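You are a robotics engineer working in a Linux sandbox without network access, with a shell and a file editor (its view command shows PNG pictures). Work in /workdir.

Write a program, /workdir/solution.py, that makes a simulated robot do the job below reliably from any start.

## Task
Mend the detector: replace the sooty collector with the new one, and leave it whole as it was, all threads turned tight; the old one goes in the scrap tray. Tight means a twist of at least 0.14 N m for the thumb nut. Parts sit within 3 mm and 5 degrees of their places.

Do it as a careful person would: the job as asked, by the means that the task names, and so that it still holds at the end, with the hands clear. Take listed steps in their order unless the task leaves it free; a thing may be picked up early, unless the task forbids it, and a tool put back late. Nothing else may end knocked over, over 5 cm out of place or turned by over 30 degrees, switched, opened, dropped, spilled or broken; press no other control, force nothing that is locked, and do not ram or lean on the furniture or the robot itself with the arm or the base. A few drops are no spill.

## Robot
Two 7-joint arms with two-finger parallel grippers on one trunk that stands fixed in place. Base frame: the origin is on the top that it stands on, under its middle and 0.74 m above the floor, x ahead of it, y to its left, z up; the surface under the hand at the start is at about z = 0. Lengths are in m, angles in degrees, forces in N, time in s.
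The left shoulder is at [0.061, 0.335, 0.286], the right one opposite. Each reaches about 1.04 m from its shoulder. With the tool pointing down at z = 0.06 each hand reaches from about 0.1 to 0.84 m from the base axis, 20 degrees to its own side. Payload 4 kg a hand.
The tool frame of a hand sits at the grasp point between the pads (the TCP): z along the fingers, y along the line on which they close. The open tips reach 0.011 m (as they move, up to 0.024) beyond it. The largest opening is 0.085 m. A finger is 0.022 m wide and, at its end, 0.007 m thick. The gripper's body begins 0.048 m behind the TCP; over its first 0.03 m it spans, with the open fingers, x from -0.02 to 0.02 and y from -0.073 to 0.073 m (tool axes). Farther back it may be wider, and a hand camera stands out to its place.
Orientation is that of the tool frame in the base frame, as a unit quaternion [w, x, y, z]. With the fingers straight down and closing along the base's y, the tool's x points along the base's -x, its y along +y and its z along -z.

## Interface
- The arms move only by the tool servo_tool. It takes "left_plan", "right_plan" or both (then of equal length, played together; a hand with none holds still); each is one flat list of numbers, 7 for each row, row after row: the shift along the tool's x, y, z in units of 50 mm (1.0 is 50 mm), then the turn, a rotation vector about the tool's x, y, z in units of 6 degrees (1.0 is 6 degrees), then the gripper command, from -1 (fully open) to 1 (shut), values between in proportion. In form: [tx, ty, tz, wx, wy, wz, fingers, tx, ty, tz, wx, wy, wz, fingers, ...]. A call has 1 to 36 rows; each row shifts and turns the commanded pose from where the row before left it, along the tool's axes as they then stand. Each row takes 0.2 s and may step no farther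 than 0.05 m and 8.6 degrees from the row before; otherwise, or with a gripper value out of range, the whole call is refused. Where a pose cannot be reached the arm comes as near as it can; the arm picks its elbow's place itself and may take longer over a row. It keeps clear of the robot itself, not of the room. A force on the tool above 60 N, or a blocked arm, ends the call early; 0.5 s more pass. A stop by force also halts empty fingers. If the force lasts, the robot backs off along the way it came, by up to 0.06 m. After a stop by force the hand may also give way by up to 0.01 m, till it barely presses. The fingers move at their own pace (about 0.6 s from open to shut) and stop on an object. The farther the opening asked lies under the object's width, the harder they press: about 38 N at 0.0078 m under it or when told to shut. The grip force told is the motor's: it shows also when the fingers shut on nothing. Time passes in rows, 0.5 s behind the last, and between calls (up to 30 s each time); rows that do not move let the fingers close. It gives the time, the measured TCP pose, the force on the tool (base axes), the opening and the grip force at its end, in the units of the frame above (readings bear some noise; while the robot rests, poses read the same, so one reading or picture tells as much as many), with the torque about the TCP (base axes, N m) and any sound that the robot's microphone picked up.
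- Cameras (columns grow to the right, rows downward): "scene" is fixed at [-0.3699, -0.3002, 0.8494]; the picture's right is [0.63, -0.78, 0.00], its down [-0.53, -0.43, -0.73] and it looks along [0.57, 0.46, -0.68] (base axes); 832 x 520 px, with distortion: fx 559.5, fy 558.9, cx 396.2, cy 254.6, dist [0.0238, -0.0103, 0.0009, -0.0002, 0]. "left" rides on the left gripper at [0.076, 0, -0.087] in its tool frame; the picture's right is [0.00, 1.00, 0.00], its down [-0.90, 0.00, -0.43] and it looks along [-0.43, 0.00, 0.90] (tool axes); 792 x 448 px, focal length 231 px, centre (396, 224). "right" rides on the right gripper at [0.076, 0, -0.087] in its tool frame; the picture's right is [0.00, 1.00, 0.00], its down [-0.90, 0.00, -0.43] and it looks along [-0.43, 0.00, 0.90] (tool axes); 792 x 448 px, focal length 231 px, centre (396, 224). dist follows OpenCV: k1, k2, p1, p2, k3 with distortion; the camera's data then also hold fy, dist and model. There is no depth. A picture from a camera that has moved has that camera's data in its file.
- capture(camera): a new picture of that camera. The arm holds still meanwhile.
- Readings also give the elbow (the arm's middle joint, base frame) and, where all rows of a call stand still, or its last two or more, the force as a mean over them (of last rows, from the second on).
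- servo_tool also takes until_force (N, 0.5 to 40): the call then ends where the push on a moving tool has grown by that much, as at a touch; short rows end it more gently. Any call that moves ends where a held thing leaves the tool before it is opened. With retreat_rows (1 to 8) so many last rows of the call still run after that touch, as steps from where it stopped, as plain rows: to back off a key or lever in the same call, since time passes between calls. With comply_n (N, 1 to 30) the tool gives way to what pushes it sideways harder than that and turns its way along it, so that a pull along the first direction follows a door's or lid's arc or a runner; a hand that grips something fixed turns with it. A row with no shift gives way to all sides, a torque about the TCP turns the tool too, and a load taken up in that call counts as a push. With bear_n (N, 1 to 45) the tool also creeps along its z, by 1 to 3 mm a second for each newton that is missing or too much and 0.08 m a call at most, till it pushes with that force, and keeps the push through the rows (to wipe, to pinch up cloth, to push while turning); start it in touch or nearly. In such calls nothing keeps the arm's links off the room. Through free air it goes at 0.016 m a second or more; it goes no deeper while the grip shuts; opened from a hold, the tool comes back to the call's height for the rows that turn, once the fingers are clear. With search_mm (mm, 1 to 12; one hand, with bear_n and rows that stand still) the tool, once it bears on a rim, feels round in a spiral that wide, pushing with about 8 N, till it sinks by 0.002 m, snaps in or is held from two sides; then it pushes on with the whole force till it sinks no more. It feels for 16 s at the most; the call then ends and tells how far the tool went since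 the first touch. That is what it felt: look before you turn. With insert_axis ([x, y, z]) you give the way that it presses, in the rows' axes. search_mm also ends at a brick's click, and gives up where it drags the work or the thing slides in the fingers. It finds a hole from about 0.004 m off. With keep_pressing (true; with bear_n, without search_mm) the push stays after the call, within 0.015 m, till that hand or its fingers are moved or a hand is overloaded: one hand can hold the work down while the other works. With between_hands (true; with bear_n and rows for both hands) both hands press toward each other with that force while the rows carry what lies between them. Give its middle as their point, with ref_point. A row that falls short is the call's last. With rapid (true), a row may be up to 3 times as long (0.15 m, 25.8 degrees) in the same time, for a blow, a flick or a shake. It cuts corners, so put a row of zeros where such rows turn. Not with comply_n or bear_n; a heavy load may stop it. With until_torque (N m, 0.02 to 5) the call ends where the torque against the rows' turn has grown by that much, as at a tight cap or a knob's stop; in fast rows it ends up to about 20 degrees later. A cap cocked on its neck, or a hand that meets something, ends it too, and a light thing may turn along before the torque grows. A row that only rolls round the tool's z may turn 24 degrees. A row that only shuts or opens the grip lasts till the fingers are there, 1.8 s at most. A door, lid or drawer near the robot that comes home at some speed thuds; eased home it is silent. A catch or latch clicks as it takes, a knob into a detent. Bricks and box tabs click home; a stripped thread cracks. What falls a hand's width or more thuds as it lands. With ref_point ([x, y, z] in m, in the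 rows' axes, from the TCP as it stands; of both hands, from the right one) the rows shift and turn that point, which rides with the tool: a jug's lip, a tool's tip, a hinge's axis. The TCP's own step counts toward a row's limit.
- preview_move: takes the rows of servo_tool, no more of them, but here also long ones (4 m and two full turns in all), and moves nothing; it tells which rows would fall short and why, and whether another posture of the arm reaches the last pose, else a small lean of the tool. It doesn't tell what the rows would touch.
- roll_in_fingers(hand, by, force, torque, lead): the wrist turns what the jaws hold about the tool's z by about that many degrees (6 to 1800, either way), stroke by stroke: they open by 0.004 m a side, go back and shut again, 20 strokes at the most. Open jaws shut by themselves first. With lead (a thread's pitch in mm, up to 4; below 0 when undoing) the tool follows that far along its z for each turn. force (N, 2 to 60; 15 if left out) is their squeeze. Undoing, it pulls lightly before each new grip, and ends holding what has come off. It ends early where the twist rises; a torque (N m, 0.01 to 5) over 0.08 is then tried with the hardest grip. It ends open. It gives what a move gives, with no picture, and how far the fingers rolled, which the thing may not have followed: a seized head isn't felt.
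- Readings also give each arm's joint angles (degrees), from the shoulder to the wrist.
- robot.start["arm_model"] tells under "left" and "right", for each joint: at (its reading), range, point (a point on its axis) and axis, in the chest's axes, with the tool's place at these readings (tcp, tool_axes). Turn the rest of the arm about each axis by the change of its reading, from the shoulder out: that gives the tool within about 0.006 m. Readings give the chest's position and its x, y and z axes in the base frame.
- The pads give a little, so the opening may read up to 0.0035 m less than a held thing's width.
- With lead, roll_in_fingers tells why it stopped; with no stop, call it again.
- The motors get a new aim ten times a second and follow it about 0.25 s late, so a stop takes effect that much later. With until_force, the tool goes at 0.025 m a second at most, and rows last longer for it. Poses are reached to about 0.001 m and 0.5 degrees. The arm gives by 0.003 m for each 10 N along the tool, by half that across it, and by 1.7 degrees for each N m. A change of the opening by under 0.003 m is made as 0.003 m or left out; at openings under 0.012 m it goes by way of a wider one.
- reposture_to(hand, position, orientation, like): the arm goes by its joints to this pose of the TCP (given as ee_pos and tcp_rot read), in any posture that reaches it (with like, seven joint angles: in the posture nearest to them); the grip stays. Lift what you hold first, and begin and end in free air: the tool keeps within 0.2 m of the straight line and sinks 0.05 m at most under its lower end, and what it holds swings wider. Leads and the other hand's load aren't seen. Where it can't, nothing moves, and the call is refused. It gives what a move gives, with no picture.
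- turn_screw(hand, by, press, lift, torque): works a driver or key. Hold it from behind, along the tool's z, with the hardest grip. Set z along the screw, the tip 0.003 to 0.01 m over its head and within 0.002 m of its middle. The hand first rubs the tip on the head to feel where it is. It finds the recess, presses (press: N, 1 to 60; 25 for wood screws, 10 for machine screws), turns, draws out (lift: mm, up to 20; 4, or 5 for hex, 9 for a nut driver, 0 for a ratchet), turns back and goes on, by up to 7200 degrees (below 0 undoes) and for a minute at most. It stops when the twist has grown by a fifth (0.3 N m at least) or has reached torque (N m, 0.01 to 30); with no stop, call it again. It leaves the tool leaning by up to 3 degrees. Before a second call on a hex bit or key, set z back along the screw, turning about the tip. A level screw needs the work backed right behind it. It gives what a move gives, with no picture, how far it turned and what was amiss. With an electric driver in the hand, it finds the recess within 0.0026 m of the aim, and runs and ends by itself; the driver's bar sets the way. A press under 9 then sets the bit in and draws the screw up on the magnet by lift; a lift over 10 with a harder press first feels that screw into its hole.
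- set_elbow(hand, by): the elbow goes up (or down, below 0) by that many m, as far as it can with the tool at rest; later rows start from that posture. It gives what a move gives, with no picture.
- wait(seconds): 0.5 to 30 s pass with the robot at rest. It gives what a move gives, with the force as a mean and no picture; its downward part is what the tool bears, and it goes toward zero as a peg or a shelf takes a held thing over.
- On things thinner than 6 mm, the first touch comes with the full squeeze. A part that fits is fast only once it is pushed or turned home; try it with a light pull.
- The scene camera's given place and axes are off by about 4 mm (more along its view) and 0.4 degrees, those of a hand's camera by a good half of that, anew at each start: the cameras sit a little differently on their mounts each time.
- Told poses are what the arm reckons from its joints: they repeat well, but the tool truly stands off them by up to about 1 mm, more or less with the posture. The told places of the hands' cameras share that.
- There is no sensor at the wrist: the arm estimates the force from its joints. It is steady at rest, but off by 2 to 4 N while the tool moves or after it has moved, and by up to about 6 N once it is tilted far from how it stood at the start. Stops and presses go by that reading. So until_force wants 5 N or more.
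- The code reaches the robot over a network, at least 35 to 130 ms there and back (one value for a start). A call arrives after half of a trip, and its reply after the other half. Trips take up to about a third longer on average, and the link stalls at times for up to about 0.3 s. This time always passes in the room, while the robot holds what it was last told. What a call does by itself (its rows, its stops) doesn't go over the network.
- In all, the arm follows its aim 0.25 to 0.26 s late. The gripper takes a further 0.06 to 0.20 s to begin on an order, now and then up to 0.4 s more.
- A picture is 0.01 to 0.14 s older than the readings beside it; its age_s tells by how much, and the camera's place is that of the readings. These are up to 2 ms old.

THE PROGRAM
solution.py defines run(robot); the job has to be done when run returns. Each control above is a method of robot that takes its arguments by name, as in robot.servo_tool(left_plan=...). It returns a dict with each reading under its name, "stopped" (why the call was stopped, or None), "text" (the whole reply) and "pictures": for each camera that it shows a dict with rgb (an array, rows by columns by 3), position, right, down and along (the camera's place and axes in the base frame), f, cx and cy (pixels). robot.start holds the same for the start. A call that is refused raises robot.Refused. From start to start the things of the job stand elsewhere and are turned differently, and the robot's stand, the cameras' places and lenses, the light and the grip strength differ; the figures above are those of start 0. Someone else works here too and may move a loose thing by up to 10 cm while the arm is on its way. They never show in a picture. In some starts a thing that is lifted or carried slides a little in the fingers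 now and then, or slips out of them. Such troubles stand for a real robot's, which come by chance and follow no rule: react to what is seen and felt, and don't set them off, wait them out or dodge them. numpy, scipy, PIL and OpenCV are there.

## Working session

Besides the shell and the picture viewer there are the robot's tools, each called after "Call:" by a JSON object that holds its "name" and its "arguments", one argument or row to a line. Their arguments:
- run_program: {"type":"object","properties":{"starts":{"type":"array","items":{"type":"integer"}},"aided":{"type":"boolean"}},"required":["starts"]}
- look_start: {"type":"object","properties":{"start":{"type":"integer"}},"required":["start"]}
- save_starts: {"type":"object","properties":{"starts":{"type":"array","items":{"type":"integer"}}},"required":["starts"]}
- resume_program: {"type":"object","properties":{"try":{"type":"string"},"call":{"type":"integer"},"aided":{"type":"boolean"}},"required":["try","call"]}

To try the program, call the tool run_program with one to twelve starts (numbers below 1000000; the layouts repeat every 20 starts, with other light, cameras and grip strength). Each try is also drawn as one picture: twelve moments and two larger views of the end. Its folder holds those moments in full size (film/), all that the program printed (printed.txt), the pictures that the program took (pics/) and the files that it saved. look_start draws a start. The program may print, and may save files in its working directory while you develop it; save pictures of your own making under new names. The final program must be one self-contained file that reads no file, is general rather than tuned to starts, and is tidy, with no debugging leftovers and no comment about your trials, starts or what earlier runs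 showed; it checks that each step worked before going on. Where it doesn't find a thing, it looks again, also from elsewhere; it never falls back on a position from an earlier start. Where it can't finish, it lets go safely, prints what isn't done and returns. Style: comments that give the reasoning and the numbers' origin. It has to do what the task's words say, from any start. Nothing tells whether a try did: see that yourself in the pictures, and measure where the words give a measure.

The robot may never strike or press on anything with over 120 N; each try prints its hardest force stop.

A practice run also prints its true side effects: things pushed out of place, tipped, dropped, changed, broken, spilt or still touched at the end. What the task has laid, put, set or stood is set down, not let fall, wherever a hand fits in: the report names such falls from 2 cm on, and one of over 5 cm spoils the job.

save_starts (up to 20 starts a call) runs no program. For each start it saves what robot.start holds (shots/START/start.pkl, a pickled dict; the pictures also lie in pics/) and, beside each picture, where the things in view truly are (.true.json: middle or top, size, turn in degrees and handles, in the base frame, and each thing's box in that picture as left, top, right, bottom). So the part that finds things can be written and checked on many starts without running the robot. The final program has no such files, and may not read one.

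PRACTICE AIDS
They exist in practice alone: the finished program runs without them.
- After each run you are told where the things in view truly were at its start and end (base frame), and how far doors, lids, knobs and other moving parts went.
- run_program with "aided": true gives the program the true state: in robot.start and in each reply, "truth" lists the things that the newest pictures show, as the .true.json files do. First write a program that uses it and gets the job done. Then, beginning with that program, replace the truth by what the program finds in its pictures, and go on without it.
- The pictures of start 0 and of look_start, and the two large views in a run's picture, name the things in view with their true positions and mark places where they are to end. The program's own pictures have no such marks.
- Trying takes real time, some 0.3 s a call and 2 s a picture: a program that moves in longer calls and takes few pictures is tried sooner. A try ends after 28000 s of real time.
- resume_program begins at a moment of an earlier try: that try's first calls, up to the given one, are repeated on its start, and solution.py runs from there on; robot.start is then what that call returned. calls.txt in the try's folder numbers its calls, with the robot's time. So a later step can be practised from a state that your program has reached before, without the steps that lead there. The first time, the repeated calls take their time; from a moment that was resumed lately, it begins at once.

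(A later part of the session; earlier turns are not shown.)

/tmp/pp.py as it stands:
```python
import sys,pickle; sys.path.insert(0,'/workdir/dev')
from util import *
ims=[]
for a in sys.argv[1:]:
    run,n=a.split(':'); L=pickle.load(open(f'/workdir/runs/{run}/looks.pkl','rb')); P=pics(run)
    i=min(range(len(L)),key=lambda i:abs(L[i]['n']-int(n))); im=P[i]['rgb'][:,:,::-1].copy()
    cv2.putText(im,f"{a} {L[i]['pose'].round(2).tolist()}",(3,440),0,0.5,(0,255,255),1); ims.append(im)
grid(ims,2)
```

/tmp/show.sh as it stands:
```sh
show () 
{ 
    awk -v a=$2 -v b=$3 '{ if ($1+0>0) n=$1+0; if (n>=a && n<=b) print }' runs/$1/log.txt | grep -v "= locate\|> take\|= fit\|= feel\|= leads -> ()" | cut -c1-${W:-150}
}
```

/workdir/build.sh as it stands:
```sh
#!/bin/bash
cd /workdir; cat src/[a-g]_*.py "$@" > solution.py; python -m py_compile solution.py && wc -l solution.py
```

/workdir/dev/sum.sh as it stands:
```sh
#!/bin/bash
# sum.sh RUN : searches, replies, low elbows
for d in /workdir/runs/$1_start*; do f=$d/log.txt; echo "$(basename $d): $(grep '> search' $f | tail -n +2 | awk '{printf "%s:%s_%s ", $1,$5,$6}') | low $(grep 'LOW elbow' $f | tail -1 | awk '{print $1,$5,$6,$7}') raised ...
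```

Call:
{"name": "run_program", "arguments": {
  "starts": [432,434,437,420,423,424,428,431,442,446,441,459],
  "aided": true
}}

```text
start 432: the program ran to its end; ended at 1215 s after 688 calls; force stops 0; side effects: none; picture: runs/062_start432/film.png
truly, at the start (base frame, m): new collector middle [0.066, 0.241, 0.022], turned -53.0 degrees; detector chimney middle [0.138, 0.135, 0.083], turned -90.0 degrees; clamp plate middle [0.138, 0.135, 0.085], turned -90.0 degrees; thumb nut middle [0.138, 0.185, 0.097], turned -90.0 degrees; thumb nut middle [0.138, 0.085, 0.097], turned -90.0 degrees; scrap tray top [0.174, -0.056, 0.004], turned 145.0 degrees; leaflet middle [0.464, 0.118, 0.133], turned -101.0 degrees; scrap tray middle [0.174, -0.056, 0.013], turned 145.0 degrees
truly, at the end (base frame, m): detector chimney middle [0.138, 0.136, 0.083], turned -89.0 degrees; clamp plate middle [0.139, 0.136, 0.085], turned -90.0 degrees; thumb nut middle [0.138, 0.185, 0.097], turned -73.0 degrees; thumb nut middle [0.138, 0.085, 0.097], turned -34.0 degrees; sooty collector middle [0.174, -0.056, 0.026], turned -90.0 degrees; scrap tray top [0.174, -0.056, 0.004], turned 145.0 degrees; scrap tray middle [0.174, -0.056, 0.013], turned 145.0 degrees; leaflet middle [0.464, 0.118, 0.133], turned -101.0 degrees
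The collector is replaced, both nuts are tight and the old collector is in the tray.

start 434: the program ran to its end; ended at 1021 s after 574 calls; force stops 0; side effects: none; picture: runs/062_start434/film.png
truly, at the start (base frame, m): new collector middle [0.174, 0.26, 0.022], turned 28.0 degrees; detector chimney middle [0.138, 0.135, 0.083], turned -90.0 degrees; clamp plate middle [0.138, 0.135, 0.085], turned -90.0 degrees; thumb nut middle [0.138, 0.185, 0.097], turned -90.0 degrees; thumb nut middle [0.138, 0.085, 0.097], turned -90.0 degrees; scrap tray top [0.118, -0.165, 0.004], turned -90.0 degrees; leaflet middle [0.344, 0.192, 0.133], turned -90.0 degrees; scrap tray middle [0.118, -0.165, 0.013], turned -90.0 degrees
truly, at the end (base frame, m): new collector middle [0.137, 0.136, 0.07], turned 29.0 degrees; detector chimney middle [0.138, 0.136, 0.083], turned -90.0 degrees; clamp plate middle [0.138, 0.136, 0.085], turned -90.0 degrees; thumb nut middle [0.138, 0.185, 0.097], turned -63.0 degrees; thumb nut middle [0.138, 0.085, 0.097], turned -44.0 degrees; sooty collector middle [0.117, -0.137, 0.026], turned -89.0 degrees; scrap tray top [0.118, -0.165, 0.004], turned -90.0 degrees; scrap tray middle [0.118, -0.165, 0.013], turned -90.0 degrees; leaflet middle [0.344, 0.192, 0.133], turned -90.0 degrees
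The collector is replaced, both nuts are tight and the old collector is in the tray.

start 437: the program ran to its end; ended at 1034 s after 572 calls; force stops 0; side effects: none; picture: runs/062_start437/film.png
truly, at the start (base frame, m): new collector middle [0.261, 0.187, 0.022], turned -62.0 degrees; detector chimney middle [0.138, 0.135, 0.083], turned -90.0 degrees; clamp plate middle [0.138, 0.135, 0.085], turned -90.0 degrees; thumb nut middle [0.138, 0.185, 0.097], turned -90.0 degrees; thumb nut middle [0.138, 0.085, 0.097], turned -90.0 degrees; scrap tray top [0.192, -0.032, 0.004], turned -84.0 degrees; leaflet middle [0.456, 0.194, 0.133], turned -104.0 degrees; scrap tray middle [0.192, -0.032, 0.013], turned -84.0 degrees
truly, at the end (base frame, m): new collector middle [0.139, 0.135, 0.07], turned -61.0 degrees; detector chimney middle [0.138, 0.135, 0.083], turned -88.0 degrees; clamp plate middle [0.138, 0.136, 0.085], turned -90.0 degrees; thumb nut middle [0.138, 0.185, 0.097], turned -92.0 degrees; thumb nut middle [0.138, 0.085, 0.097], turned -46.0 degrees; sooty collector middle [0.191, -0.033, 0.026], turned -90.0 degrees; scrap tray top [0.192, -0.032, 0.004], turned -84.0 degrees; scrap tray middle [0.192, -0.032, 0.013], turned -84.0 degrees; leaflet middle [0.456, 0.194, 0.133], turned -104.0 degrees
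The collector is replaced, both nuts are tight and the old collector is in the tray.

start 420: the program ran to its end; ended at 1171 s after 642 calls; force stops 0; side effects: none; picture: runs/062_start420/film.png
truly, at the start (base frame, m): new collector middle [0.115, 0.047, 0.022], turned -99.0 degrees; detector chimney middle [0.138, 0.135, 0.083], turned -90.0 degrees; clamp plate middle [0.138, 0.135, 0.085], turned -90.0 degrees; thumb nut middle [0.138, 0.085, 0.097], turned -90.0 degrees; scrap tray top [0.118, -0.165, 0.004], turned -90.0 degrees; leaflet middle [0.392, 0.1, 0.133], turned -102.0 degrees
truly, at the end (base frame, m): detector chimney middle [0.138, 0.136, 0.083], turned -90.0 degrees; clamp plate middle [0.139, 0.135, 0.085], turned -90.0 degrees; thumb nut middle [0.138, 0.185, 0.097], turned -66.0 degrees; thumb nut middle [0.138, 0.085, 0.097], turned -41.0 degrees; sooty collector middle [0.121, -0.138, 0.026], turned -89.0 degrees; scrap tray top [0.118, -0.165, 0.004], turned -90.0 degrees; scrap tray middle [0.118, -0.165, 0.013], turned -90.0 degrees; leaflet middle [0.392, 0.1, 0.133], turned -102.0 degrees
The collector is replaced, both nuts are tight and the old collector is in the tray.

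start 423: the program ran to its end; ended at 1048 s after 576 calls; force stops 0; side effects: none; picture: runs/062_start423/film.png
truly, at the start (base frame, m): new collector middle [0.258, -0.018, 0.022], turned 24.0 degrees; detector chimney middle [0.138, 0.135, 0.083], turned -90.0 degrees; clamp plate middle [0.138, 0.135, 0.085], turned -90.0 degrees; thumb nut middle [0.138, 0.185, 0.097], turned -90.0 degrees; thumb nut middle [0.138, 0.085, 0.097], turned -90.0 degrees; scrap tray top [0.118, -0.165, 0.004], turned -90.0 degrees; leaflet middle [0.377, 0.252, 0.133], turned -93.0 degrees; scrap tray middle [0.118, -0.165, 0.013], turned -90.0 degrees
truly, at the end (base frame, m): new collector middle [0.138, 0.136, 0.07], turned 25.0 degrees; detector chimney middle [0.138, 0.136, 0.083], turned -90.0 degrees; clamp plate middle [0.139, 0.136, 0.085], turned -90.0 degrees; thumb nut middle [0.138, 0.185, 0.097], turned -64.0 degrees; thumb nut middle [0.138, 0.085, 0.097], turned -42.0 degrees; sooty collector middle [0.116, -0.137, 0.026], turned -30.0 degrees; scrap tray top [0.118, -0.165, 0.004], turned -90.0 degrees; scrap tray middle [0.118, -0.165, 0.013], turned -90.0 degrees
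The collector is replaced, both nuts are tight and the old collector is in the tray.

start 424: the program ran to its end; ended at 1105 s after 626 calls; force stops 0; side effects: none; picture: runs/062_start424/film.png
truly, at the start (base frame, m): new collector middle [0.281, 0.146, 0.022], turned -114.0 degrees; detector chimney middle [0.138, 0.135, 0.083], turned -90.0 degrees; clamp plate middle [0.138, 0.135, 0.085], turned -90.0 degrees; thumb nut middle [0.138, 0.185, 0.097], turned -90.0 degrees; thumb nut middle [0.138, 0.085, 0.097], turned -90.0 degrees; scrap tray top [0.184, -0.045, 0.004], turned 11.0 degrees; leaflet middle [0.441, 0.111, 0.133], turned -96.0 degrees; scrap tray middle [0.184, -0.045, 0.013], turned 11.0 degrees
truly, at the end (base frame, m): new collector middle [0.138, 0.135, 0.07], turned -120.0 degrees; detector chimney middle [0.138, 0.136, 0.083], turned -90.0 degrees; clamp plate middle [0.138, 0.136, 0.085], turned -91.0 degrees; thumb nut middle [0.138, 0.185, 0.097], turned -72.0 degrees; thumb nut middle [0.138, 0.085, 0.097], turned -41.0 degrees; sooty collector middle [0.182, -0.045, 0.026], turned -90.0 degrees; scrap tray top [0.184, -0.045, 0.004], turned 11.0 degrees; scrap tray middle [0.184, -0.045, 0.013], turned 11.0 degrees; leaflet middle [0.441, 0.111, 0.133], turned -96.0 degrees
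The collector is replaced, both nuts are tight and the old collector is in the tray.

start 428: the program ran to its end; ended at 999 s after 567 calls; force stops 0; side effects: none; picture: runs/062_start428/film.png
truly, at the start (base frame, m): new collector middle [0.231, 0.24, 0.022], turned 154.0 degrees; detector chimney middle [0.138, 0.135, 0.083], turned -90.0 degrees; clamp plate middle [0.138, 0.135, 0.085], turned -90.0 degrees; thumb nut middle [0.138, 0.185, 0.097], turned -90.0 degrees; thumb nut middle [0.138, 0.085, 0.097], turned -90.0 degrees; scrap tray top [0.118, -0.165, 0.004], turned -90.0 degrees; leaflet middle [0.442, 0.057, 0.133], turned -105.0 degrees; scrap tray middle [0.118, -0.165, 0.013], turned -90.0 degrees
truly, at the end (base frame, m): new collector middle [0.138, 0.135, 0.07], turned 156.0 degrees; detector chimney middle [0.138, 0.135, 0.083], turned -90.0 degrees; clamp plate middle [0.138, 0.136, 0.085], turned -91.0 degrees; thumb nut middle [0.138, 0.185, 0.097], turned -71.0 degrees; thumb nut middle [0.138, 0.085, 0.097], turned -41.0 degrees; sooty collector middle [0.118, -0.136, 0.026], turned -88.0 degrees; scrap tray top [0.118, -0.165, 0.004], turned -90.0 degrees; scrap tray middle [0.118, -0.165, 0.013], turned -90.0 degrees; leaflet middle [0.442, 0.057, 0.133], turned -105.0 degrees
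The collector is replaced, both nuts are tight and the old collector is in the tray.

start 431: the program ran to its end; ended at 995 s after 572 calls; force stops 0; side effects: none; picture: runs/062_start431/film.png
truly, at the start (base frame, m): new collector middle [0.271, 0.095, 0.022], turned -38.0 degrees; detector chimney middle [0.138, 0.135, 0.083], turned -90.0 degrees; clamp plate middle [0.138, 0.135, 0.085], turned -90.0 degrees; thumb nut middle [0.138, 0.185, 0.097], turned -90.0 degrees; thumb nut middle [0.138, 0.085, 0.097], turned -90.0 degrees; scrap tray top [0.118, -0.165, 0.004], turned -90.0 degrees; leaflet middle [0.455, 0.137, 0.133], turned -94.0 degrees; scrap tray middle [0.118, -0.165, 0.013], turned -90.0 degrees
truly, at the end (base frame, m): new collector middle [0.138, 0.135, 0.07], turned -37.0 degrees; detector chimney middle [0.138, 0.136, 0.083], turned -90.0 degrees; clamp plate middle [0.138, 0.136, 0.085], turned -91.0 degrees; thumb nut middle [0.138, 0.185, 0.097], turned -61.0 degrees; thumb nut middle [0.138, 0.085, 0.097], turned -45.0 degrees; sooty collector middle [0.12, -0.137, 0.026], turned -89.0 degrees; scrap tray top [0.118, -0.165, 0.004], turned -90.0 degrees; scrap tray middle [0.118, -0.165, 0.013], turned -90.0 degrees; leaflet middle [0.455, 0.137, 0.133], turned -94.0 degrees
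The collector is replaced, both nuts are tight and the old collector is in the tray.

start 442: the program ran to its end; ended at 1057 s after 576 calls; force stops 0; side effects: none; picture: runs/062_start442/film.png
truly, at the start (base frame, m): new collector middle [0.182, -0.018, 0.022], turned 170.0 degrees; detector chimney middle [0.138, 0.135, 0.083], turned -90.0 degrees; clamp plate middle [0.138, 0.135, 0.085], turned -90.0 degrees; thumb nut middle [0.138, 0.185, 0.097], turned -90.0 degrees; thumb nut middle [0.138, 0.085, 0.097], turned -90.0 degrees; leaflet middle [0.337, 0.163, 0.133], turned -86.0 degrees; scrap tray middle [0.118, -0.165, 0.013], turned -90.0 degrees
truly, at the end (base frame, m): new collector middle [0.138, 0.136, 0.07], turned 170.0 degrees; detector chimney middle [0.138, 0.135, 0.083], turned -90.0 degrees; clamp plate middle [0.138, 0.135, 0.085], turned -90.0 degrees; thumb nut middle [0.138, 0.185, 0.097], turned -65.0 degrees; thumb nut middle [0.138, 0.085, 0.097], turned -36.0 degrees; sooty collector middle [0.119, -0.138, 0.026], turned -89.0 degrees; scrap tray top [0.118, -0.165, 0.004], turned -90.0 degrees; scrap tray middle [0.118, -0.165, 0.013], turned -90.0 degrees; leaflet middle [0.337, 0.163, 0.133], turned -86.0 degrees
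The collector is replaced, both nuts are tight and the old collector is in the tray.

start 446: the program ran to its end; ended at 1117 s after 642 calls; force stops 0; side effects: none; picture: runs/062_start446/film.png
truly, at the start (base frame, m): new collector middle [0.091, -0.031, 0.022], turned -75.0 degrees; detector chimney middle [0.138, 0.135, 0.083], turned -90.0 degrees; clamp plate middle [0.138, 0.135, 0.085], turned -90.0 degrees; thumb nut middle [0.138, 0.185, 0.097], turned -90.0 degrees; thumb nut middle [0.138, 0.085, 0.097], turned -90.0 degrees; scrap tray top [0.118, -0.165, 0.004], turned -90.0 degrees; leaflet middle [0.304, 0.086, 0.133], turned -86.0 degrees
truly, at the end (base frame, m): detector chimney middle [0.138, 0.136, 0.083], turned -90.0 degrees; clamp plate middle [0.139, 0.136, 0.085], turned -90.0 degrees; thumb nut middle [0.138, 0.185, 0.097], turned -66.0 degrees; thumb nut middle [0.138, 0.085, 0.097], turned -28.0 degrees; sooty collector middle [0.118, -0.136, 0.026], turned -105.0 degrees; scrap tray top [0.118, -0.165, 0.004], turned -90.0 degrees; scrap tray middle [0.118, -0.165, 0.013], turned -90.0 degrees; leaflet middle [0.304, 0.086, 0.133], turned -86.0 degrees
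The collector is replaced, both nuts are tight and the old collector is in the tray.

start 441: the program ran to its end; ended at 1432 s after 893 calls; force stops 0; side effects: none; picture: runs/062_start441/film.png
truly, at the start (base frame, m): new collector middle [0.115, 0.117, 0.022], turned -140.0 degrees; detector chimney middle [0.038, 0.135, 0.083], turned -90.0 degrees; clamp plate middle [0.038, 0.135, 0.085], turned -90.0 degrees; thumb nut middle [0.038, 0.185, 0.097], turned -90.0 degrees; scrap tray top [0.018, -0.165, 0.004], turned -90.0 degrees; leaflet middle [0.309, 0.256, 0.133], turned -93.0 degrees
truly, at the end (base frame, m): new collector middle [0.038, 0.136, 0.07], turned -130.0 degrees; detector chimney middle [0.038, 0.136, 0.083], turned -90.0 degrees; clamp plate middle [0.039, 0.135, 0.085], turned -90.0 degrees; thumb nut middle [0.038, 0.185, 0.097], turned -74.0 degrees; thumb nut middle [0.038, 0.085, 0.097], turned -105.0 degrees; sooty collector middle [0.034, -0.138, 0.026], turned -60.0 degrees; scrap tray top [0.018, -0.165, 0.004], turned -90.0 degrees; scrap tray middle [0.018, -0.165, 0.013], turned -90.0 degrees
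The collector is replaced, both nuts are tight and the old collector is in the tray.

start 459: the program ran to its end; ended at 1153 s after 662 calls; force stops 0; side effects: none; picture: runs/062_start459/film.png
truly, at the start (base frame, m): new collector middle [0.148, 0.03, 0.022], turned 59.0 degrees; detector chimney middle [0.062, -0.135, 0.083], turned 90.0 degrees; clamp plate middle [0.062, -0.135, 0.085], turned 90.0 degrees; thumb nut middle [0.062, -0.185, 0.097], turned 90.0 degrees; thumb nut middle [0.062, -0.085, 0.097], turned 90.0 degrees; sooty collector middle [0.062, -0.135, 0.07], turned 90.0 degrees; scrap tray top [0.082, 0.165, 0.004], turned 90.0 degrees
truly, at the end (base frame, m): new collector middle [0.062, -0.135, 0.07], turned 59.0 degrees; detector chimney middle [0.062, -0.135, 0.083], turned 91.0 degrees; clamp plate middle [0.062, -0.135, 0.085], turned 89.0 degrees; thumb nut middle [0.062, -0.185, 0.097], turned 153.0 degrees; thumb nut middle [0.062, -0.085, 0.097], turned 109.0 degrees; sooty collector middle [0.08, 0.137, 0.026], turned 38.0 degrees; scrap tray top [0.082, 0.165, 0.004], turned 90.0 degrees; scrap tray middle [0.082, 0.165, 0.013], turned 90.0 degrees; leaflet middle [-0.239, -0.089, 0.133], turned 93.0 degrees
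The collector is replaced, both nuts are tight and the old collector is in the tray.
```

```bash
cd /workdir; dev/sum.sh 062 | cut -c1-200; grep -h -B1 FEELS runs/062*/log.txt | grep -v "^--" | cut -c1-80 | paste - -
```

```text
062_start420:  | low 192 (0.248 0.016 0.435) raised 0 | fitFalse 1 | sweeps 188 188 188 188 188 188 
062_start423:  | low 185 (0.272 0.015 0.401) raised 0 | fitFalse 0 | sweeps 188 188 188 188 188 
062_start424: 369:first_thumb  | low 170 (0.251 0.016 0.430) raised 0 | fitFalse 1 | sweeps 188 188 188 188 188 
368    reply ['stopped in row 4 (right hand): the held thing left the tool; the commanded pose is now the measured one']
062_start428:  | low 215 (0.256 0.016 0.424) raised 0 | fitFalse 0 | sweeps 188 188 188 188 188 
062_start431:  | low 171 (0.353 -0.062 0.425) raised 0 | fitFalse 0 | sweeps 188 188 188 188 188 
062_start432: 300:insulator_ring  | low 253 (0.314 -0.014 0.400) raised 2 | fitFalse 2 | sweeps 188 188 188 188 188 
435    reply ['the right tool went since the first touch: [0.0013, 0.0002, -0.0003]']
062_start434:  | low 113 (0.337 -0.057 0.447) raised 0 | fitFalse 0 | sweeps 188 188 188 188 188 
062_start437:  | low 169 (0.329 -0.028 0.401) raised 0 | fitFalse 0 | sweeps 188 188 188 188 188 
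062_start441: 339:insulator_ring 667:second_thumb  | low  raised 0 | fitFalse 0 | sweeps 94 94 94 94 94 
338    reply ['stopped in row 15 (right hand): the held thing left the tool; the commanded pose is now the measured one']
062_start442:  | low 171 (0.246 0.015 0.440) raised 0 | fitFalse 0 | sweeps 188 188 188 188 188 
062_start446:  | low 110 (0.339 -0.056 0.442) raised 0 | fitFalse 1 | sweeps 188 141 188 141 188 
369    reply ['the right tool went since the first touch: [-0.0054, -0.0026, -0.017]', 'stopped in row 2 (right hand): it sank and bears again, or is 
062_start459:  | low  raised 0 | fitFalse 0 | sweeps 94 188 141 188 141 
388    reply ['the left tool went since the first touch: [0.0003, 0.0005, -0.0006]']
458 t=863   = feel 0.124 -> True 127.300 	459 t=864   FEELS True
437 t=810   = feel 0.124 -> True 127.600 	438 t=810   FEELS True
487 t=879   = feel 0.124 -> True 127.400 	488 t=880   FEELS True
436 t=777   = feel 0.124 -> True 127.600 	437 t=778   FEELS True
437 t=780   = feel 0.124 -> True 127.500 	438 t=781   FEELS True
553 t=977   = feel 0.124 -> True 127.900 	554 t=978   FEELS True
439 t=801   = feel 0.124 -> True 127.900 	440 t=802   FEELS True
437 t=805   = feel 0.124 -> True 127.900 	438 t=806   FEELS True
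653 t=1070   = feel 0.124 -> True 127.600 	654 t=1071   FEELS True
437 t=823   = feel 0.124 -> True 127.600 	438 t=824   FEELS True
487 t=875   = feel 0.124 -> True 128.000 	488 t=876   FEELS True
523 t=915   = feel 0.124 -> True 127.700 	524 t=916   FEELS True
```

```bash
cd /workdir; . /tmp/show.sh; awk '{ if ($1+0>0) n=$1+0; if (n>=355 && n<=395) print }' runs/062_start446/log.txt | grep -v "preview\|= leads\|= locate\|= fit" | cut -c1-200 | head -50; echo; grep -n "fit_on -> False" -B14 runs/062_start420/log.txt | grep -v "= fit \|= locate" | cut -c1-170 | head -30
```

```text
356 t=646     = reach_for -> (O(0.0 [0.3659 -0.3293 0.0245 -90.0 0.0] t0 g60) True) clamp plate [0.3659 -0.3296 -0.0005 -90.0 0.0] 
358 t=649     = grip -> None 42.000 [-0.0004 0.0000 0.0253] -0.324 0.000 True 
359 t=650     = feel 0.040 -> False 39.600 
359 t=650   > fit_on [0.1380 0.1352 0.0800] ((0 -450.099) (3 -270.099) (0 -90.099) (3 89.901) (0 269.901))
362 t=663     = approach -> O(0.0 [0.1380 0.1358 0.1453 -90.1 -0.3] t0 g60) 
364 t=664     stray mm 0.207 K0.042 0.009
364 t=664     = load_stray 0.009 -> 0.000 [0.1379 0.1357 0.1349 -90.2 0.1] 
          T clamp[0.138, 0.137, 0.14]y-90.0t0 
367 t=668     = feel 0.100 7.000 -> True 141.200 
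368 t=669     = feel 0.100 14.000 -> True 140.900 
369    reply ['the right tool went since the first touch: [-0.0054, -0.0026, -0.017]', 'stopped in row 2 (right hand): it sank and bears again, or is held from two sides; the commanded pose is now the
370 t=685     = feel 0.159 -> False 158.700 
373 t=687     stray mm 0.451 K0.042 0.009
373 t=687     = load_stray 0.009 -> 0.000 [0.1382 0.1356 0.1338 -90.0 -0.1] 
          T clamp[0.138, 0.137, 0.139]y-90.0t1 
376 t=691     = feel 0.100 7.000 -> True 139.300 
377 t=695     = feel 0.100 14.000 -> False 105.100 
379 t=696     stray mm 0.221 K0.042 0
379 t=696     = load_stray 0 -> 0.000 [0.1388 0.1350 0.0798 -89.8 0.4] 
          T clamp[0.139, 0.136, 0.085]y-90.0t1 
379 t=696   < fit_on -> True 
381 t=698 STEP screwing on the first nut
          T new c[0.138, 0.135, 0.07]y-72.0t0 detec[0.138, 0.136, 0.083]y-89.0t0 clamp[0.139, 0.136, 0.085]y-90.0t0 thumb[-0.002, 0.104, 0.007]y-118.0t0 thumb[0.03, 0.167, 0.007]y16.0t0 scrap[0.118, -
381 t=698 > carry first thumb nut f
381 t=698   > take first thumb nut 0.000
384 t=704     = approach -> O(0.0 [0.0303 0.1680 0.0265 -30.0 0.0] t0 g40) 
386 t=705     = sight -> True first thumb nut [0.0307 0.1677 0.0000 -30.0 0.0] 
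          T thumb[-0.002, 0.104, 0.007]y-118.0t0 thumb[0.03, 0.167, 0.007]y16.0t0 
388 t=710     = feel 0.027 -> False 26.200 
390 t=711     = reach_for -> (O(0.0 [0.0307 0.1677 0.0265 -30.0 0.0] t0 g40) True) first thumb nut [0.0307 0.1677 -0.0004 -30.0 0.0] 
392 t=713     = grip -> None 21.300 [0.0006 0.0000 0.0269] 0.081 0.000 True 
393 t=715     = feel 0.043 -> False 43.800 
393 t=715   > sweep [0.1380 0.0852]
395 t=715   < sweep -> ([0.1380 0.0852 0.1165 25.4 0.0] 188.000) 
395 t=715   > fit_on [0.1380 0.0852 0.0960] ((0 25.412))

370-480 t=892     = feel 0.118 7.000 -> False 120.900 
371-481 t=894     = feel 0.146 -> False 144.700 
373-484 t=896     stray mm 1.140 K0.0216 0.011
374-484 t=896     = load_stray 0.011 -> 0.001 [0.1382 0.1852 0.1178 36.6 -0.2] 
375-          T thumb[0.137, 0.185, 0.127]y-7.0t0 thumb[0.138, 0.085, 0.097]y-41.0t0 
376-487 t=900     = feel 0.118 7.000 -> False 120.900 
377-488 t=902     = feel 0.146 -> False 144.000 
379-491 t=904     stray mm 1.200 K0.0216 0.011
380-491 t=904     = load_stray 0.011 -> 0.001 [0.1382 0.1855 0.1182 36.6 -0.2] 
381-          T thumb[0.138, 0.185, 0.128]y-7.0t0 thumb[0.138, 0.085, 0.097]y-41.0t0 
382-494 t=908     = feel 0.118 7.000 -> False 120.900 
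383-495 t=910     = feel 0.146 -> False 144.200 
384:496 t=911   < fit_on -> False 
```

```bash
cd /workdir; ./build.sh dev/shim.py; cp -r src /tmp/src_062
```

```text
2123 solution.py
```

Call:
{"name": "run_program", "arguments": {
  "starts": [440,443,444,445,447,448,449,450,451,453,455,456],
  "aided": true
}}

```text
start 440: the program ran to its end; ended at 1079 s after 591 calls; force stops 0; side effects: none; picture: runs/063_start440/film.png
truly, at the start (base frame, m): new collector middle [0.115, 0.047, 0.022], turned -99.0 degrees; detector chimney middle [0.138, 0.135, 0.083], turned -90.0 degrees; clamp plate middle [0.138, 0.135, 0.085], turned -90.0 degrees; thumb nut middle [0.138, 0.185, 0.097], turned -90.0 degrees; thumb nut middle [0.138, 0.085, 0.097], turned -90.0 degrees; scrap tray top [0.118, -0.165, 0.004], turned -90.0 degrees; leaflet middle [0.392, 0.1, 0.133], turned -102.0 degrees; scrap tray middle [0.118, -0.165, 0.013], turned -90.0 degrees
truly, at the end (base frame, m): detector chimney middle [0.138, 0.135, 0.083], turned -90.0 degrees; clamp plate middle [0.138, 0.135, 0.085], turned -91.0 degrees; thumb nut middle [0.138, 0.185, 0.097], turned -75.0 degrees; thumb nut middle [0.138, 0.085, 0.097], turned -42.0 degrees; sooty collector middle [0.121, -0.14, 0.026], turned -90.0 degrees; scrap tray top [0.118, -0.165, 0.004], turned -90.0 degrees; scrap tray middle [0.118, -0.165, 0.013], turned -90.0 degrees; leaflet middle [0.392, 0.1, 0.133], turned -102.0 degrees
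The collector is replaced, both nuts are tight and the old collector is in the tray.

start 443: the program ran to its end; ended at 1038 s after 573 calls; force stops 0; side effects: none; picture: runs/063_start443/film.png
truly, at the start (base frame, m): new collector middle [0.258, -0.018, 0.022], turned 24.0 degrees; detector chimney middle [0.138, 0.135, 0.083], turned -90.0 degrees; clamp plate middle [0.138, 0.135, 0.085], turned -90.0 degrees; thumb nut middle [0.138, 0.185, 0.097], turned -90.0 degrees; thumb nut middle [0.138, 0.085, 0.097], turned -90.0 degrees; scrap tray top [0.118, -0.165, 0.004], turned -90.0 degrees; leaflet middle [0.378, 0.251, 0.133], turned -93.0 degrees
truly, at the end (base frame, m): detector chimney middle [0.138, 0.135, 0.083], turned -90.0 degrees; clamp plate middle [0.138, 0.136, 0.085], turned -91.0 degrees; thumb nut middle [0.138, 0.185, 0.097], turned -71.0 degrees; thumb nut middle [0.138, 0.085, 0.097], turned -35.0 degrees; sooty collector middle [0.118, -0.14, 0.026], turned -29.0 degrees; scrap tray top [0.118, -0.165, 0.004], turned -90.0 degrees; scrap tray middle [0.118, -0.165, 0.013], turned -90.0 degrees
The collector is replaced, both nuts are tight and the old collector is in the tray.

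start 444: the program ran to its end; ended at 996 s after 571 calls; force stops 0; side effects: none; picture: runs/063_start444/film.png
truly, at the start (base frame, m): new collector middle [0.281, 0.146, 0.022], turned -114.0 degrees; detector chimney middle [0.138, 0.135, 0.083], turned -90.0 degrees; clamp plate middle [0.138, 0.135, 0.085], turned -90.0 degrees; thumb nut middle [0.138, 0.185, 0.097], turned -90.0 degrees; thumb nut middle [0.138, 0.085, 0.097], turned -90.0 degrees; scrap tray top [0.184, -0.045, 0.004], turned 11.0 degrees; leaflet middle [0.441, 0.111, 0.133], turned -96.0 degrees; scrap tray middle [0.184, -0.045, 0.013], turned 11.0 degrees
truly, at the end (base frame, m): new collector middle [0.138, 0.135, 0.07], turned -114.0 degrees; detector chimney middle [0.138, 0.135, 0.083], turned -90.0 degrees; clamp plate middle [0.138, 0.136, 0.085], turned -90.0 degrees; thumb nut middle [0.138, 0.185, 0.097], turned -74.0 degrees; thumb nut middle [0.138, 0.085, 0.097], turned -40.0 degrees; sooty collector middle [0.185, -0.048, 0.026], turned -90.0 degrees; scrap tray top [0.184, -0.045, 0.004], turned 11.0 degrees; scrap tray middle [0.184, -0.045, 0.013], turned 11.0 degrees; leaflet middle [0.441, 0.111, 0.133], turned -96.0 degrees
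The collector is replaced, both nuts are tight and the old collector is in the tray.

start 445: the program ran to its end; ended at 1108 s after 641 calls; force stops 0; side effects: none; picture: runs/063_start445/film.png
truly, at the start (base frame, m): new collector middle [0.056, -0.145, 0.022], turned 26.0 degrees; detector chimney middle [0.138, 0.085, 0.083], turned -90.0 degrees; clamp plate middle [0.138, 0.085, 0.085], turned -90.0 degrees; thumb nut middle [0.138, 0.135, 0.097], turned -90.0 degrees; thumb nut middle [0.138, 0.035, 0.097], turned -90.0 degrees; scrap tray top [0.184, -0.058, 0.004], turned -179.0 degrees; leaflet middle [0.456, 0.03, 0.133], turned -100.0 degrees; scrap tray middle [0.184, -0.058, 0.013], turned -179.0 degrees
truly, at the end (base frame, m): new collector middle [0.138, 0.085, 0.07], turned 25.0 degrees; detector chimney middle [0.138, 0.086, 0.083], turned -90.0 degrees; clamp plate middle [0.138, 0.086, 0.085], turned -91.0 degrees; thumb nut middle [0.138, 0.135, 0.097], turned -40.0 degrees; thumb nut middle [0.138, 0.035, 0.097], turned -75.0 degrees; sooty collector middle [0.183, -0.06, 0.026], turned -90.0 degrees; scrap tray top [0.184, -0.058, 0.004], turned -179.0 degrees; scrap tray middle [0.184, -0.058, 0.013], turned -179.0 degrees; leaflet middle [0.456, 0.03, 0.133], turned -100.0 degrees
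The collector is replaced, both nuts are tight and the old collector is in the tray.

start 447: the program ran to its end; ended at 1114 s after 601 calls; force stops 0; side effects: none; picture: runs/063_start447/film.png
truly, at the start (base frame, m): new collector middle [0.017, 0.235, 0.022], turned -124.0 degrees; detector chimney middle [0.138, 0.135, 0.083], turned -90.0 degrees; clamp plate middle [0.138, 0.135, 0.085], turned -90.0 degrees; thumb nut middle [0.138, 0.185, 0.097], turned -90.0 degrees; thumb nut middle [0.138, 0.085, 0.097], turned -90.0 degrees; sooty collector middle [0.138, 0.135, 0.07], turned -90.0 degrees; scrap tray top [0.118, -0.165, 0.004], turned -90.0 degrees; leaflet middle [0.372, 0.019, 0.133], turned -84.0 degrees; scrap tray middle [0.118, -0.165, 0.013], turned -90.0 degrees
truly, at the end (base frame, m): new collector middle [0.138, 0.136, 0.07], turned -121.0 degrees; detector chimney middle [0.138, 0.136, 0.083], turned -90.0 degrees; clamp plate middle [0.139, 0.136, 0.085], turned -90.0 degrees; thumb nut middle [0.138, 0.185, 0.097], turned -77.0 degrees; thumb nut middle [0.138, 0.085, 0.097], turned -67.0 degrees; sooty collector middle [0.118, -0.137, 0.026], turned -30.0 degrees; scrap tray top [0.118, -0.165, 0.004], turned -90.0 degrees; scrap tray middle [0.118, -0.165, 0.013], turned -90.0 degrees; leaflet middle [0.372, 0.019, 0.133], turned -84.0 degrees
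The collector is replaced, both nuts are tight and the old collector is in the tray.

start 448: the program ran to its end; ended at 1190 s after 682 calls; force stops 0; side effects: none; picture: runs/063_start448/film.png
truly, at the start (base frame, m): new collector middle [0.231, 0.24, 0.022], turned 154.0 degrees; detector chimney middle [0.138, 0.135, 0.083], turned -90.0 degrees; clamp plate middle [0.138, 0.135, 0.085], turned -90.0 degrees; thumb nut middle [0.138, 0.185, 0.097], turned -90.0 degrees; thumb nut middle [0.138, 0.085, 0.097], turned -90.0 degrees; sooty collector middle [0.138, 0.135, 0.07], turned -90.0 degrees; scrap tray top [0.118, -0.165, 0.004], turned -90.0 degrees; leaflet middle [0.442, 0.057, 0.133], turned -105.0 degrees; scrap tray middle [0.118, -0.165, 0.013], turned -90.0 degrees
truly, at the end (base frame, m): new collector middle [0.138, 0.135, 0.07], turned 153.0 degrees; detector chimney middle [0.138, 0.136, 0.083], turned -90.0 degrees; clamp plate middle [0.139, 0.136, 0.085], turned -90.0 degrees; thumb nut middle [0.138, 0.185, 0.097], turned -61.0 degrees; thumb nut middle [0.138, 0.085, 0.097], turned -49.0 degrees; sooty collector middle [0.117, -0.138, 0.026], turned -89.0 degrees; scrap tray top [0.118, -0.165, 0.004], turned -90.0 degrees; scrap tray middle [0.118, -0.165, 0.013], turned -90.0 degrees; leaflet middle [0.443, 0.056, 0.133], turned -106.0 degrees
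The collector is replaced, both nuts are tight and the old collector is in the tray.

start 449: the program ran to its end; ended at 1035 s after 600 calls; force stops 0; side effects: none; picture: runs/063_start449/film.png
truly, at the start (base frame, m): new collector middle [0.145, 0.011, 0.022], turned 163.0 degrees; detector chimney middle [0.138, 0.135, 0.083], turned -90.0 degrees; clamp plate middle [0.138, 0.135, 0.085], turned -90.0 degrees; thumb nut middle [0.138, 0.185, 0.097], turned -90.0 degrees; thumb nut middle [0.138, 0.085, 0.097], turned -90.0 degrees; sooty collector middle [0.138, 0.135, 0.07], turned -90.0 degrees; scrap tray top [0.118, -0.165, 0.004], turned -90.0 degrees; leaflet middle [0.45, 0.164, 0.133], turned -81.0 degrees; scrap tray middle [0.118, -0.165, 0.013], turned -90.0 degrees
truly, at the end (base frame, m): new collector middle [0.138, 0.135, 0.07], turned 163.0 degrees; detector chimney middle [0.138, 0.136, 0.083], turned -90.0 degrees; clamp plate middle [0.138, 0.136, 0.085], turned -91.0 degrees; thumb nut middle [0.138, 0.185, 0.097], turned -63.0 degrees; thumb nut middle [0.138, 0.085, 0.097], turned -42.0 degrees; sooty collector middle [0.119, -0.141, 0.026], turned -87.0 degrees; scrap tray top [0.118, -0.165, 0.004], turned -90.0 degrees; scrap tray middle [0.118, -0.165, 0.013], turned -90.0 degrees
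The collector is replaced, both nuts are tight and the old collector is in the tray.

start 450: the program ran to its end; ended at 1600 s after 1117 calls; force stops 0; side effects: none; picture: runs/063_start450/film.png
truly, at the start (base frame, m): new collector middle [0.045, -0.105, 0.022], turned 128.0 degrees; detector chimney middle [0.138, 0.185, 0.083], turned -90.0 degrees; clamp plate middle [0.138, 0.185, 0.085], turned -90.0 degrees; thumb nut middle [0.138, 0.235, 0.097], turned -90.0 degrees; thumb nut middle [0.138, 0.135, 0.097], turned -90.0 degrees; scrap tray top [0.181, -0.021, 0.004], turned -95.0 degrees; leaflet middle [0.42, 0.073, 0.133], turned -87.0 degrees; scrap tray middle [0.181, -0.021, 0.013], turned -95.0 degrees
truly, at the end (base frame, m): detector chimney middle [0.138, 0.186, 0.083], turned -90.0 degrees; clamp plate middle [0.138, 0.186, 0.085], turned -91.0 degrees; thumb nut middle [0.138, 0.235, 0.097], turned -124.0 degrees; thumb nut middle [0.138, 0.135, 0.097], turned 12.0 degrees; sooty collector middle [0.18, -0.02, 0.026], turned -73.0 degrees; scrap tray top [0.181, -0.021, 0.004], turned -95.0 degrees; scrap tray middle [0.181, -0.021, 0.013], turned -95.0 degrees; leaflet middle [0.42, 0.073, 0.133], turned -87.0 degrees
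The collector is replaced, both nuts are tight and the old collector is in the tray.

start 451: the program ran to its end; ended at 1029 s after 572 calls; force stops 0; side effects: none; picture: runs/063_start451/film.png
truly, at the start (base frame, m): new collector middle [0.271, 0.095, 0.022], turned -38.0 degrees; detector chimney middle [0.138, 0.135, 0.083], turned -90.0 degrees; clamp plate middle [0.138, 0.135, 0.085], turned -90.0 degrees; thumb nut middle [0.138, 0.185, 0.097], turned -90.0 degrees; thumb nut middle [0.138, 0.085, 0.097], turned -90.0 degrees; scrap tray top [0.118, -0.165, 0.004], turned -90.0 degrees; leaflet middle [0.456, 0.137, 0.133], turned -94.0 degrees
truly, at the end (base frame, m): new collector middle [0.138, 0.135, 0.07], turned -38.0 degrees; detector chimney middle [0.138, 0.136, 0.083], turned -90.0 degrees; clamp plate middle [0.138, 0.136, 0.085], turned -90.0 degrees; thumb nut middle [0.138, 0.185, 0.097], turned -90.0 degrees; thumb nut middle [0.138, 0.085, 0.097], turned -17.0 degrees; sooty collector middle [0.121, -0.141, 0.026], turned -89.0 degrees; scrap tray top [0.118, -0.165, 0.004], turned -90.0 degrees; scrap tray middle [0.118, -0.165, 0.013], turned -90.0 degrees; leaflet middle [0.456, 0.137, 0.133], turned -94.0 degrees
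The collector is replaced, both nuts are tight and the old collector is in the tray.

start 453: the program ran to its end; ended at 1005 s after 569 calls; force stops 0; side effects: none; picture: runs/063_start453/film.png
truly, at the start (base frame, m): new collector middle [0.084, 0.199, 0.022], turned 22.0 degrees; detector chimney middle [0.138, 0.085, 0.083], turned -90.0 degrees; clamp plate middle [0.138, 0.085, 0.085], turned -90.0 degrees; thumb nut middle [0.138, 0.135, 0.097], turned -90.0 degrees; thumb nut middle [0.138, 0.035, 0.097], turned -90.0 degrees; scrap tray top [0.137, -0.103, 0.004], turned 73.0 degrees; leaflet middle [0.445, 0.186, 0.133], turned -84.0 degrees; scrap tray middle [0.137, -0.103, 0.013], turned 73.0 degrees
truly, at the end (base frame, m): detector chimney middle [0.138, 0.086, 0.083], turned -90.0 degrees; clamp plate middle [0.139, 0.086, 0.085], turned -90.0 degrees; thumb nut middle [0.138, 0.135, 0.097], turned -68.0 degrees; thumb nut middle [0.138, 0.035, 0.097], turned -55.0 degrees; sooty collector middle [0.143, -0.078, 0.026], turned -89.0 degrees; scrap tray top [0.137, -0.103, 0.004], turned 73.0 degrees; scrap tray middle [0.137, -0.103, 0.013], turned 73.0 degrees; leaflet middle [0.445, 0.186, 0.133], turned -84.0 degrees
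The collector is replaced, both nuts are tight and the old collector is in the tray.

start 455: the program ran to its end; ended at 1191 s after 780 calls; force stops 0; side effects: none; picture: runs/063_start455/film.png
truly, at the start (base frame, m): new collector middle [0.162, 0.09, 0.022], turned 103.0 degrees; detector chimney middle [0.038, 0.135, 0.083], turned -90.0 degrees; clamp plate middle [0.038, 0.135, 0.085], turned -90.0 degrees; thumb nut middle [0.038, 0.185, 0.097], turned -90.0 degrees; thumb nut middle [0.038, 0.085, 0.097], turned -90.0 degrees; leaflet middle [0.346, 0.171, 0.133], turned -107.0 degrees
truly, at the end (base frame, m): detector chimney middle [0.038, 0.136, 0.083], turned -91.0 degrees; clamp plate middle [0.039, 0.136, 0.085], turned -90.0 degrees; thumb nut middle [0.038, 0.185, 0.097], turned -20.0 degrees; thumb nut middle [0.038, 0.085, 0.097], turned -104.0 degrees; sooty collector middle [0.034, -0.137, 0.026], turned -60.0 degrees; scrap tray top [0.018, -0.165, 0.004], turned -90.0 degrees; scrap tray middle [0.018, -0.165, 0.013], turned -90.0 degrees; leaflet middle [0.346, 0.171, 0.133], turned -107.0 degrees
The collector is replaced, both nuts are tight and the old collector is in the tray.

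start 456: the program ran to its end; ended at 240 s after 87 calls; force stops 0; side effects: none; picture: runs/063_start456/film.png
truly, at the start (base frame, m): new collector middle [0.158, -0.009, 0.022], turned 64.0 degrees; detector chimney middle [0.138, 0.185, 0.083], turned -90.0 degrees; clamp plate middle [0.138, 0.185, 0.085], turned -90.0 degrees; thumb nut middle [0.138, 0.235, 0.097], turned -90.0 degrees; scrap tray top [0.118, -0.115, 0.004], turned -90.0 degrees; leaflet middle [0.359, 0.214, 0.133], turned -101.0 degrees; scrap tray middle [0.118, -0.115, 0.013], turned -90.0 degrees
truly, at the end (base frame, m): new collector middle [0.158, -0.009, 0.022], turned 64.0 degrees; detector chimney middle [0.138, 0.185, 0.083], turned -90.0 degrees; clamp plate middle [0.138, 0.185, 0.085], turned -90.0 degrees; thumb nut middle [0.138, 0.235, 0.097], turned -90.0 degrees; thumb nut middle [0.138, 0.135, 0.097], turned -90.0 degrees; sooty collector middle [0.138, 0.185, 0.07], turned -90.0 degrees; scrap tray top [0.118, -0.115, 0.004], turned -90.0 degrees; leaflet middle [0.359, 0.214, 0.133], turned -101.0 degrees; scrap tray middle [0.118, -0.115, 0.013], turned -90.0 degrees
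Stopped while finding the parts: could not find the new collector.
Not done: finding the parts; taking off the first nut; taking off the second nut; taking off the clamp plate; taking off the chimney; taking off the insulator ring; scrapping the sooty collector; fitting the new collector; fitting the insulator ring; fitting the chimney; fitting the clamp plate; screwing on the first nut; screwing on the second nut; tightening the first nut; checking the scrap tray.
```

```bash
cd /workdir; dev/sum.sh 063 | cut -c1-200; . /tmp/show.sh; W=230 show 063_start456 0 90 | grep -v "preview\|= approach" | head -50; python /tmp/pp.py 063_start456:5 063_start456:21 063_start456:29 063_start456:33
```

```text
063_start440:  | low 184 (0.255 0.021 0.411) raised 0 | fitFalse 1 | sweeps 188 188 188 188 188 
063_start443:  | low 170 (0.328 -0.024 0.393) raised 0 | fitFalse 0 | sweeps 188 188 188 188 188 
063_start444:  | low 185 (0.289 0.009 0.384) raised 0 | fitFalse 0 | sweeps 188 188 188 188 188 
063_start445:  | low 120 (0.363 -0.083 0.442) raised 0 | fitFalse 1 | sweeps 188 188 188 188 188 
063_start447:  | low 254 (0.271 0.020 0.387) raised 0 | fitFalse 1 | sweeps 188 188 188 188 188 
309    reply ['the right tool went since the first touch: [0.0008, -0.0009, -0.0014]']
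063_start448: 369:clamp_plate 395:clamp_plate  | low 246 (0.341 -0.045 0.418) raised 0 | fitFalse 3 | sweeps 188 188 188 188 188 
368    reply ['stopped in row 6 (right hand): the held thing left the tool; the commanded pose is now the measured one']
394    reply ["right hand out of reach, approached as far as the arm can: row 27 (row 27: the arm would meet the robot's body; short by 0.001 m and 0.
063_start449:  | low 170 (0.246 0.014 0.441) raised 0 | fitFalse 1 | sweeps 188 188 188 188 188 188 
063_start450: 608:second_thumb  | low 143 (0.324 -0.013 0.371) raised 0 | fitFalse 1 | sweeps 188 23 94 188 94 188 
607    reply ['stopped in row 1 (right hand): the held thing left the tool; the commanded pose is now the measured one']
063_start451:  | low 170 (0.330 -0.028 0.401) raised 0 | fitFalse 0 | sweeps 188 188 188 188 188 
063_start453:  | low  raised 0 | fitFalse 0 | sweeps 188 188 188 188 188 
063_start455:  | low  raised 0 | fitFalse 0 | sweeps 94 94 94 141 94 
063_start456:  | low  raised 0 | fitFalse 0 | sweeps 
0 t=0 STEP finding the parts
          T 
1 t=5    REPOSTURE [-107.2, 31.2, -85.7, 70.8, 32.1, 104.3, -149.0] (0.250 0.680 0.420)
5 t=8 = find_tray -> None ([0.1140 -0.1140] 92.000) 
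21 t=32 = calibrate -> ([0.1379 0.1351 0.1382 0.2 0.1 0.2] 0.946) 
21 t=32 = find_tray -> None ([0.1170 -0.1170] 92.000) 
21 t=32 > search new collector (V V V V V)
21 t=32   = leads -> list20 cpu47
25 t=67   = leads -> ((0.043 [0.0985 -0.0563 0.0388 -3.0 140.0]) (0.071 [0.1683 -0.1514 0.0077 86.0 62.0]) (0.065 [0.1156 -0.0551 0.0099 3.9 47.2]) (-0.014 [0.1617 -0.1066 0.0061 80.0 50.0])) cpu5
29 t=76   = leads -> ((0.051 [0.1028 -0.0554 0.0374 0.0 128.0]) (0.105 [0.1611 -0.1374 0.0000 0.0 0.0]) (0.082 [0.1016 -0.0611 0.0145 86.0 98.5]) (0.001 [0.1624 -0.1393 0.0061 91.0 50.0])) cpu5
33 t=88   = leads -> ((0.261 [0.1851 0.1981 0.0434 96.9 155.8]) (0.291 [0.1855 0.1615 0.0363 -114.0 134.0]) (0.187 [0.1362 0.1061 0.0061 3.0 50.0]) (0.337 [0.1788 0.1502 0.0029 74.2 21.6])) cpu4
37 t=98   = leads -> ((0.236 [0.1560 -0.0756 0.0472 87.9 154.5]) (0.192 [0.1554 -0.0562 0.0101 197.0 50.0]) (0.181 [0.0853 -0.1620 0.0388 274.0 140.0]) (0.196 [0.0630 -0.1006 0.0101 43.0 50.0])) cpu4
41 t=108   = leads -> ((0.169 [0.1780 0.1428 0.0388 80.0 140.0]) (0.115 [0.0374 0.2885 0.0061 311.0 50.0]) (0.114 [0.1022 0.2599 0.0388 123.0 140.0]) (0.155 [0.1520 0.1070 0.0053 176.9 41.3])) cpu11
45 t=125   = leads -> ((0.136 [0.1200 -0.0665 0.0428 20.0 140.0]) (0.178 [0.1221 -0.1822 0.0375 -170.6 136.7]) (0.171 [0.1425 -0.1852 0.0056 174.0 44.0]) (0.187 [0.1656 -0.0581 0.0107 -178.4 56.7])) cpu10
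61 t=157   = leads -> ((0.022 [0.1201 0.3031 0.0357 107.2 132.7]) (0.015 [0.0260 0.4082 0.0145 49.0 98.5]) (0.005 [0.0617 0.3826 0.0145 40.0 98.5]) (-0.048 [0.1183 0.3111 0.0394 18.8 141.4])) cpu4
70 t=171   = leads -> ((0.211 [0.0180 -0.4256 0.0145 91.0 98.5]) (0.228 [0.0363 -0.4232 0.0145 174.0 98.5]) (0.001 [0.0284 -0.2717 0.0145 183.0 98.5]) (0.124 [0.0061 -0.4248 0.0022 40.7 15.9])) 
70 t=171   > confirm new collector [0.1788 0.1502 0.0029 74.2 21.6]
78 t=187     = sight -> False new collector [0.1788 0.1502 0.0029 74.2 21.6] 
          T new c[0.158, -0.009, 0.022]y64.0t0 cpu4
78 t=187   < confirm -> (False (V V)) 
78 t=187   = leads -> list8 cpu14
78 t=187   > confirm new collector [0.1851 0.1981 0.0434 96.9 155.8]
86 t=218     = sight -> False new collector [0.1851 0.1981 0.0434 96.9 155.8] 
          T new c[0.158, -0.009, 0.022]y64.0t0 cpu5
86 t=218   < confirm -> (False (V V)) 
86 t=218   = leads -> list8 cpu13
86 t=218 ! search Failure could not find the new collector
86 t=218 > withdraw
END T new c[0.158, -0.009, 0.022]y64.0t0 detec[0.138, 0.185, 0.083]y-90.0t0 clamp[0.138, 0.185, 0.085]y-90.0t0 thumb[0.138, 0.235, 0.097]y-90.0t0 thumb[0.138, 0.135, 0.097]y-90.0t0 sooty[0.138, 0.185, 0.07]y-90.0t0 scrap[0.118, -0
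```

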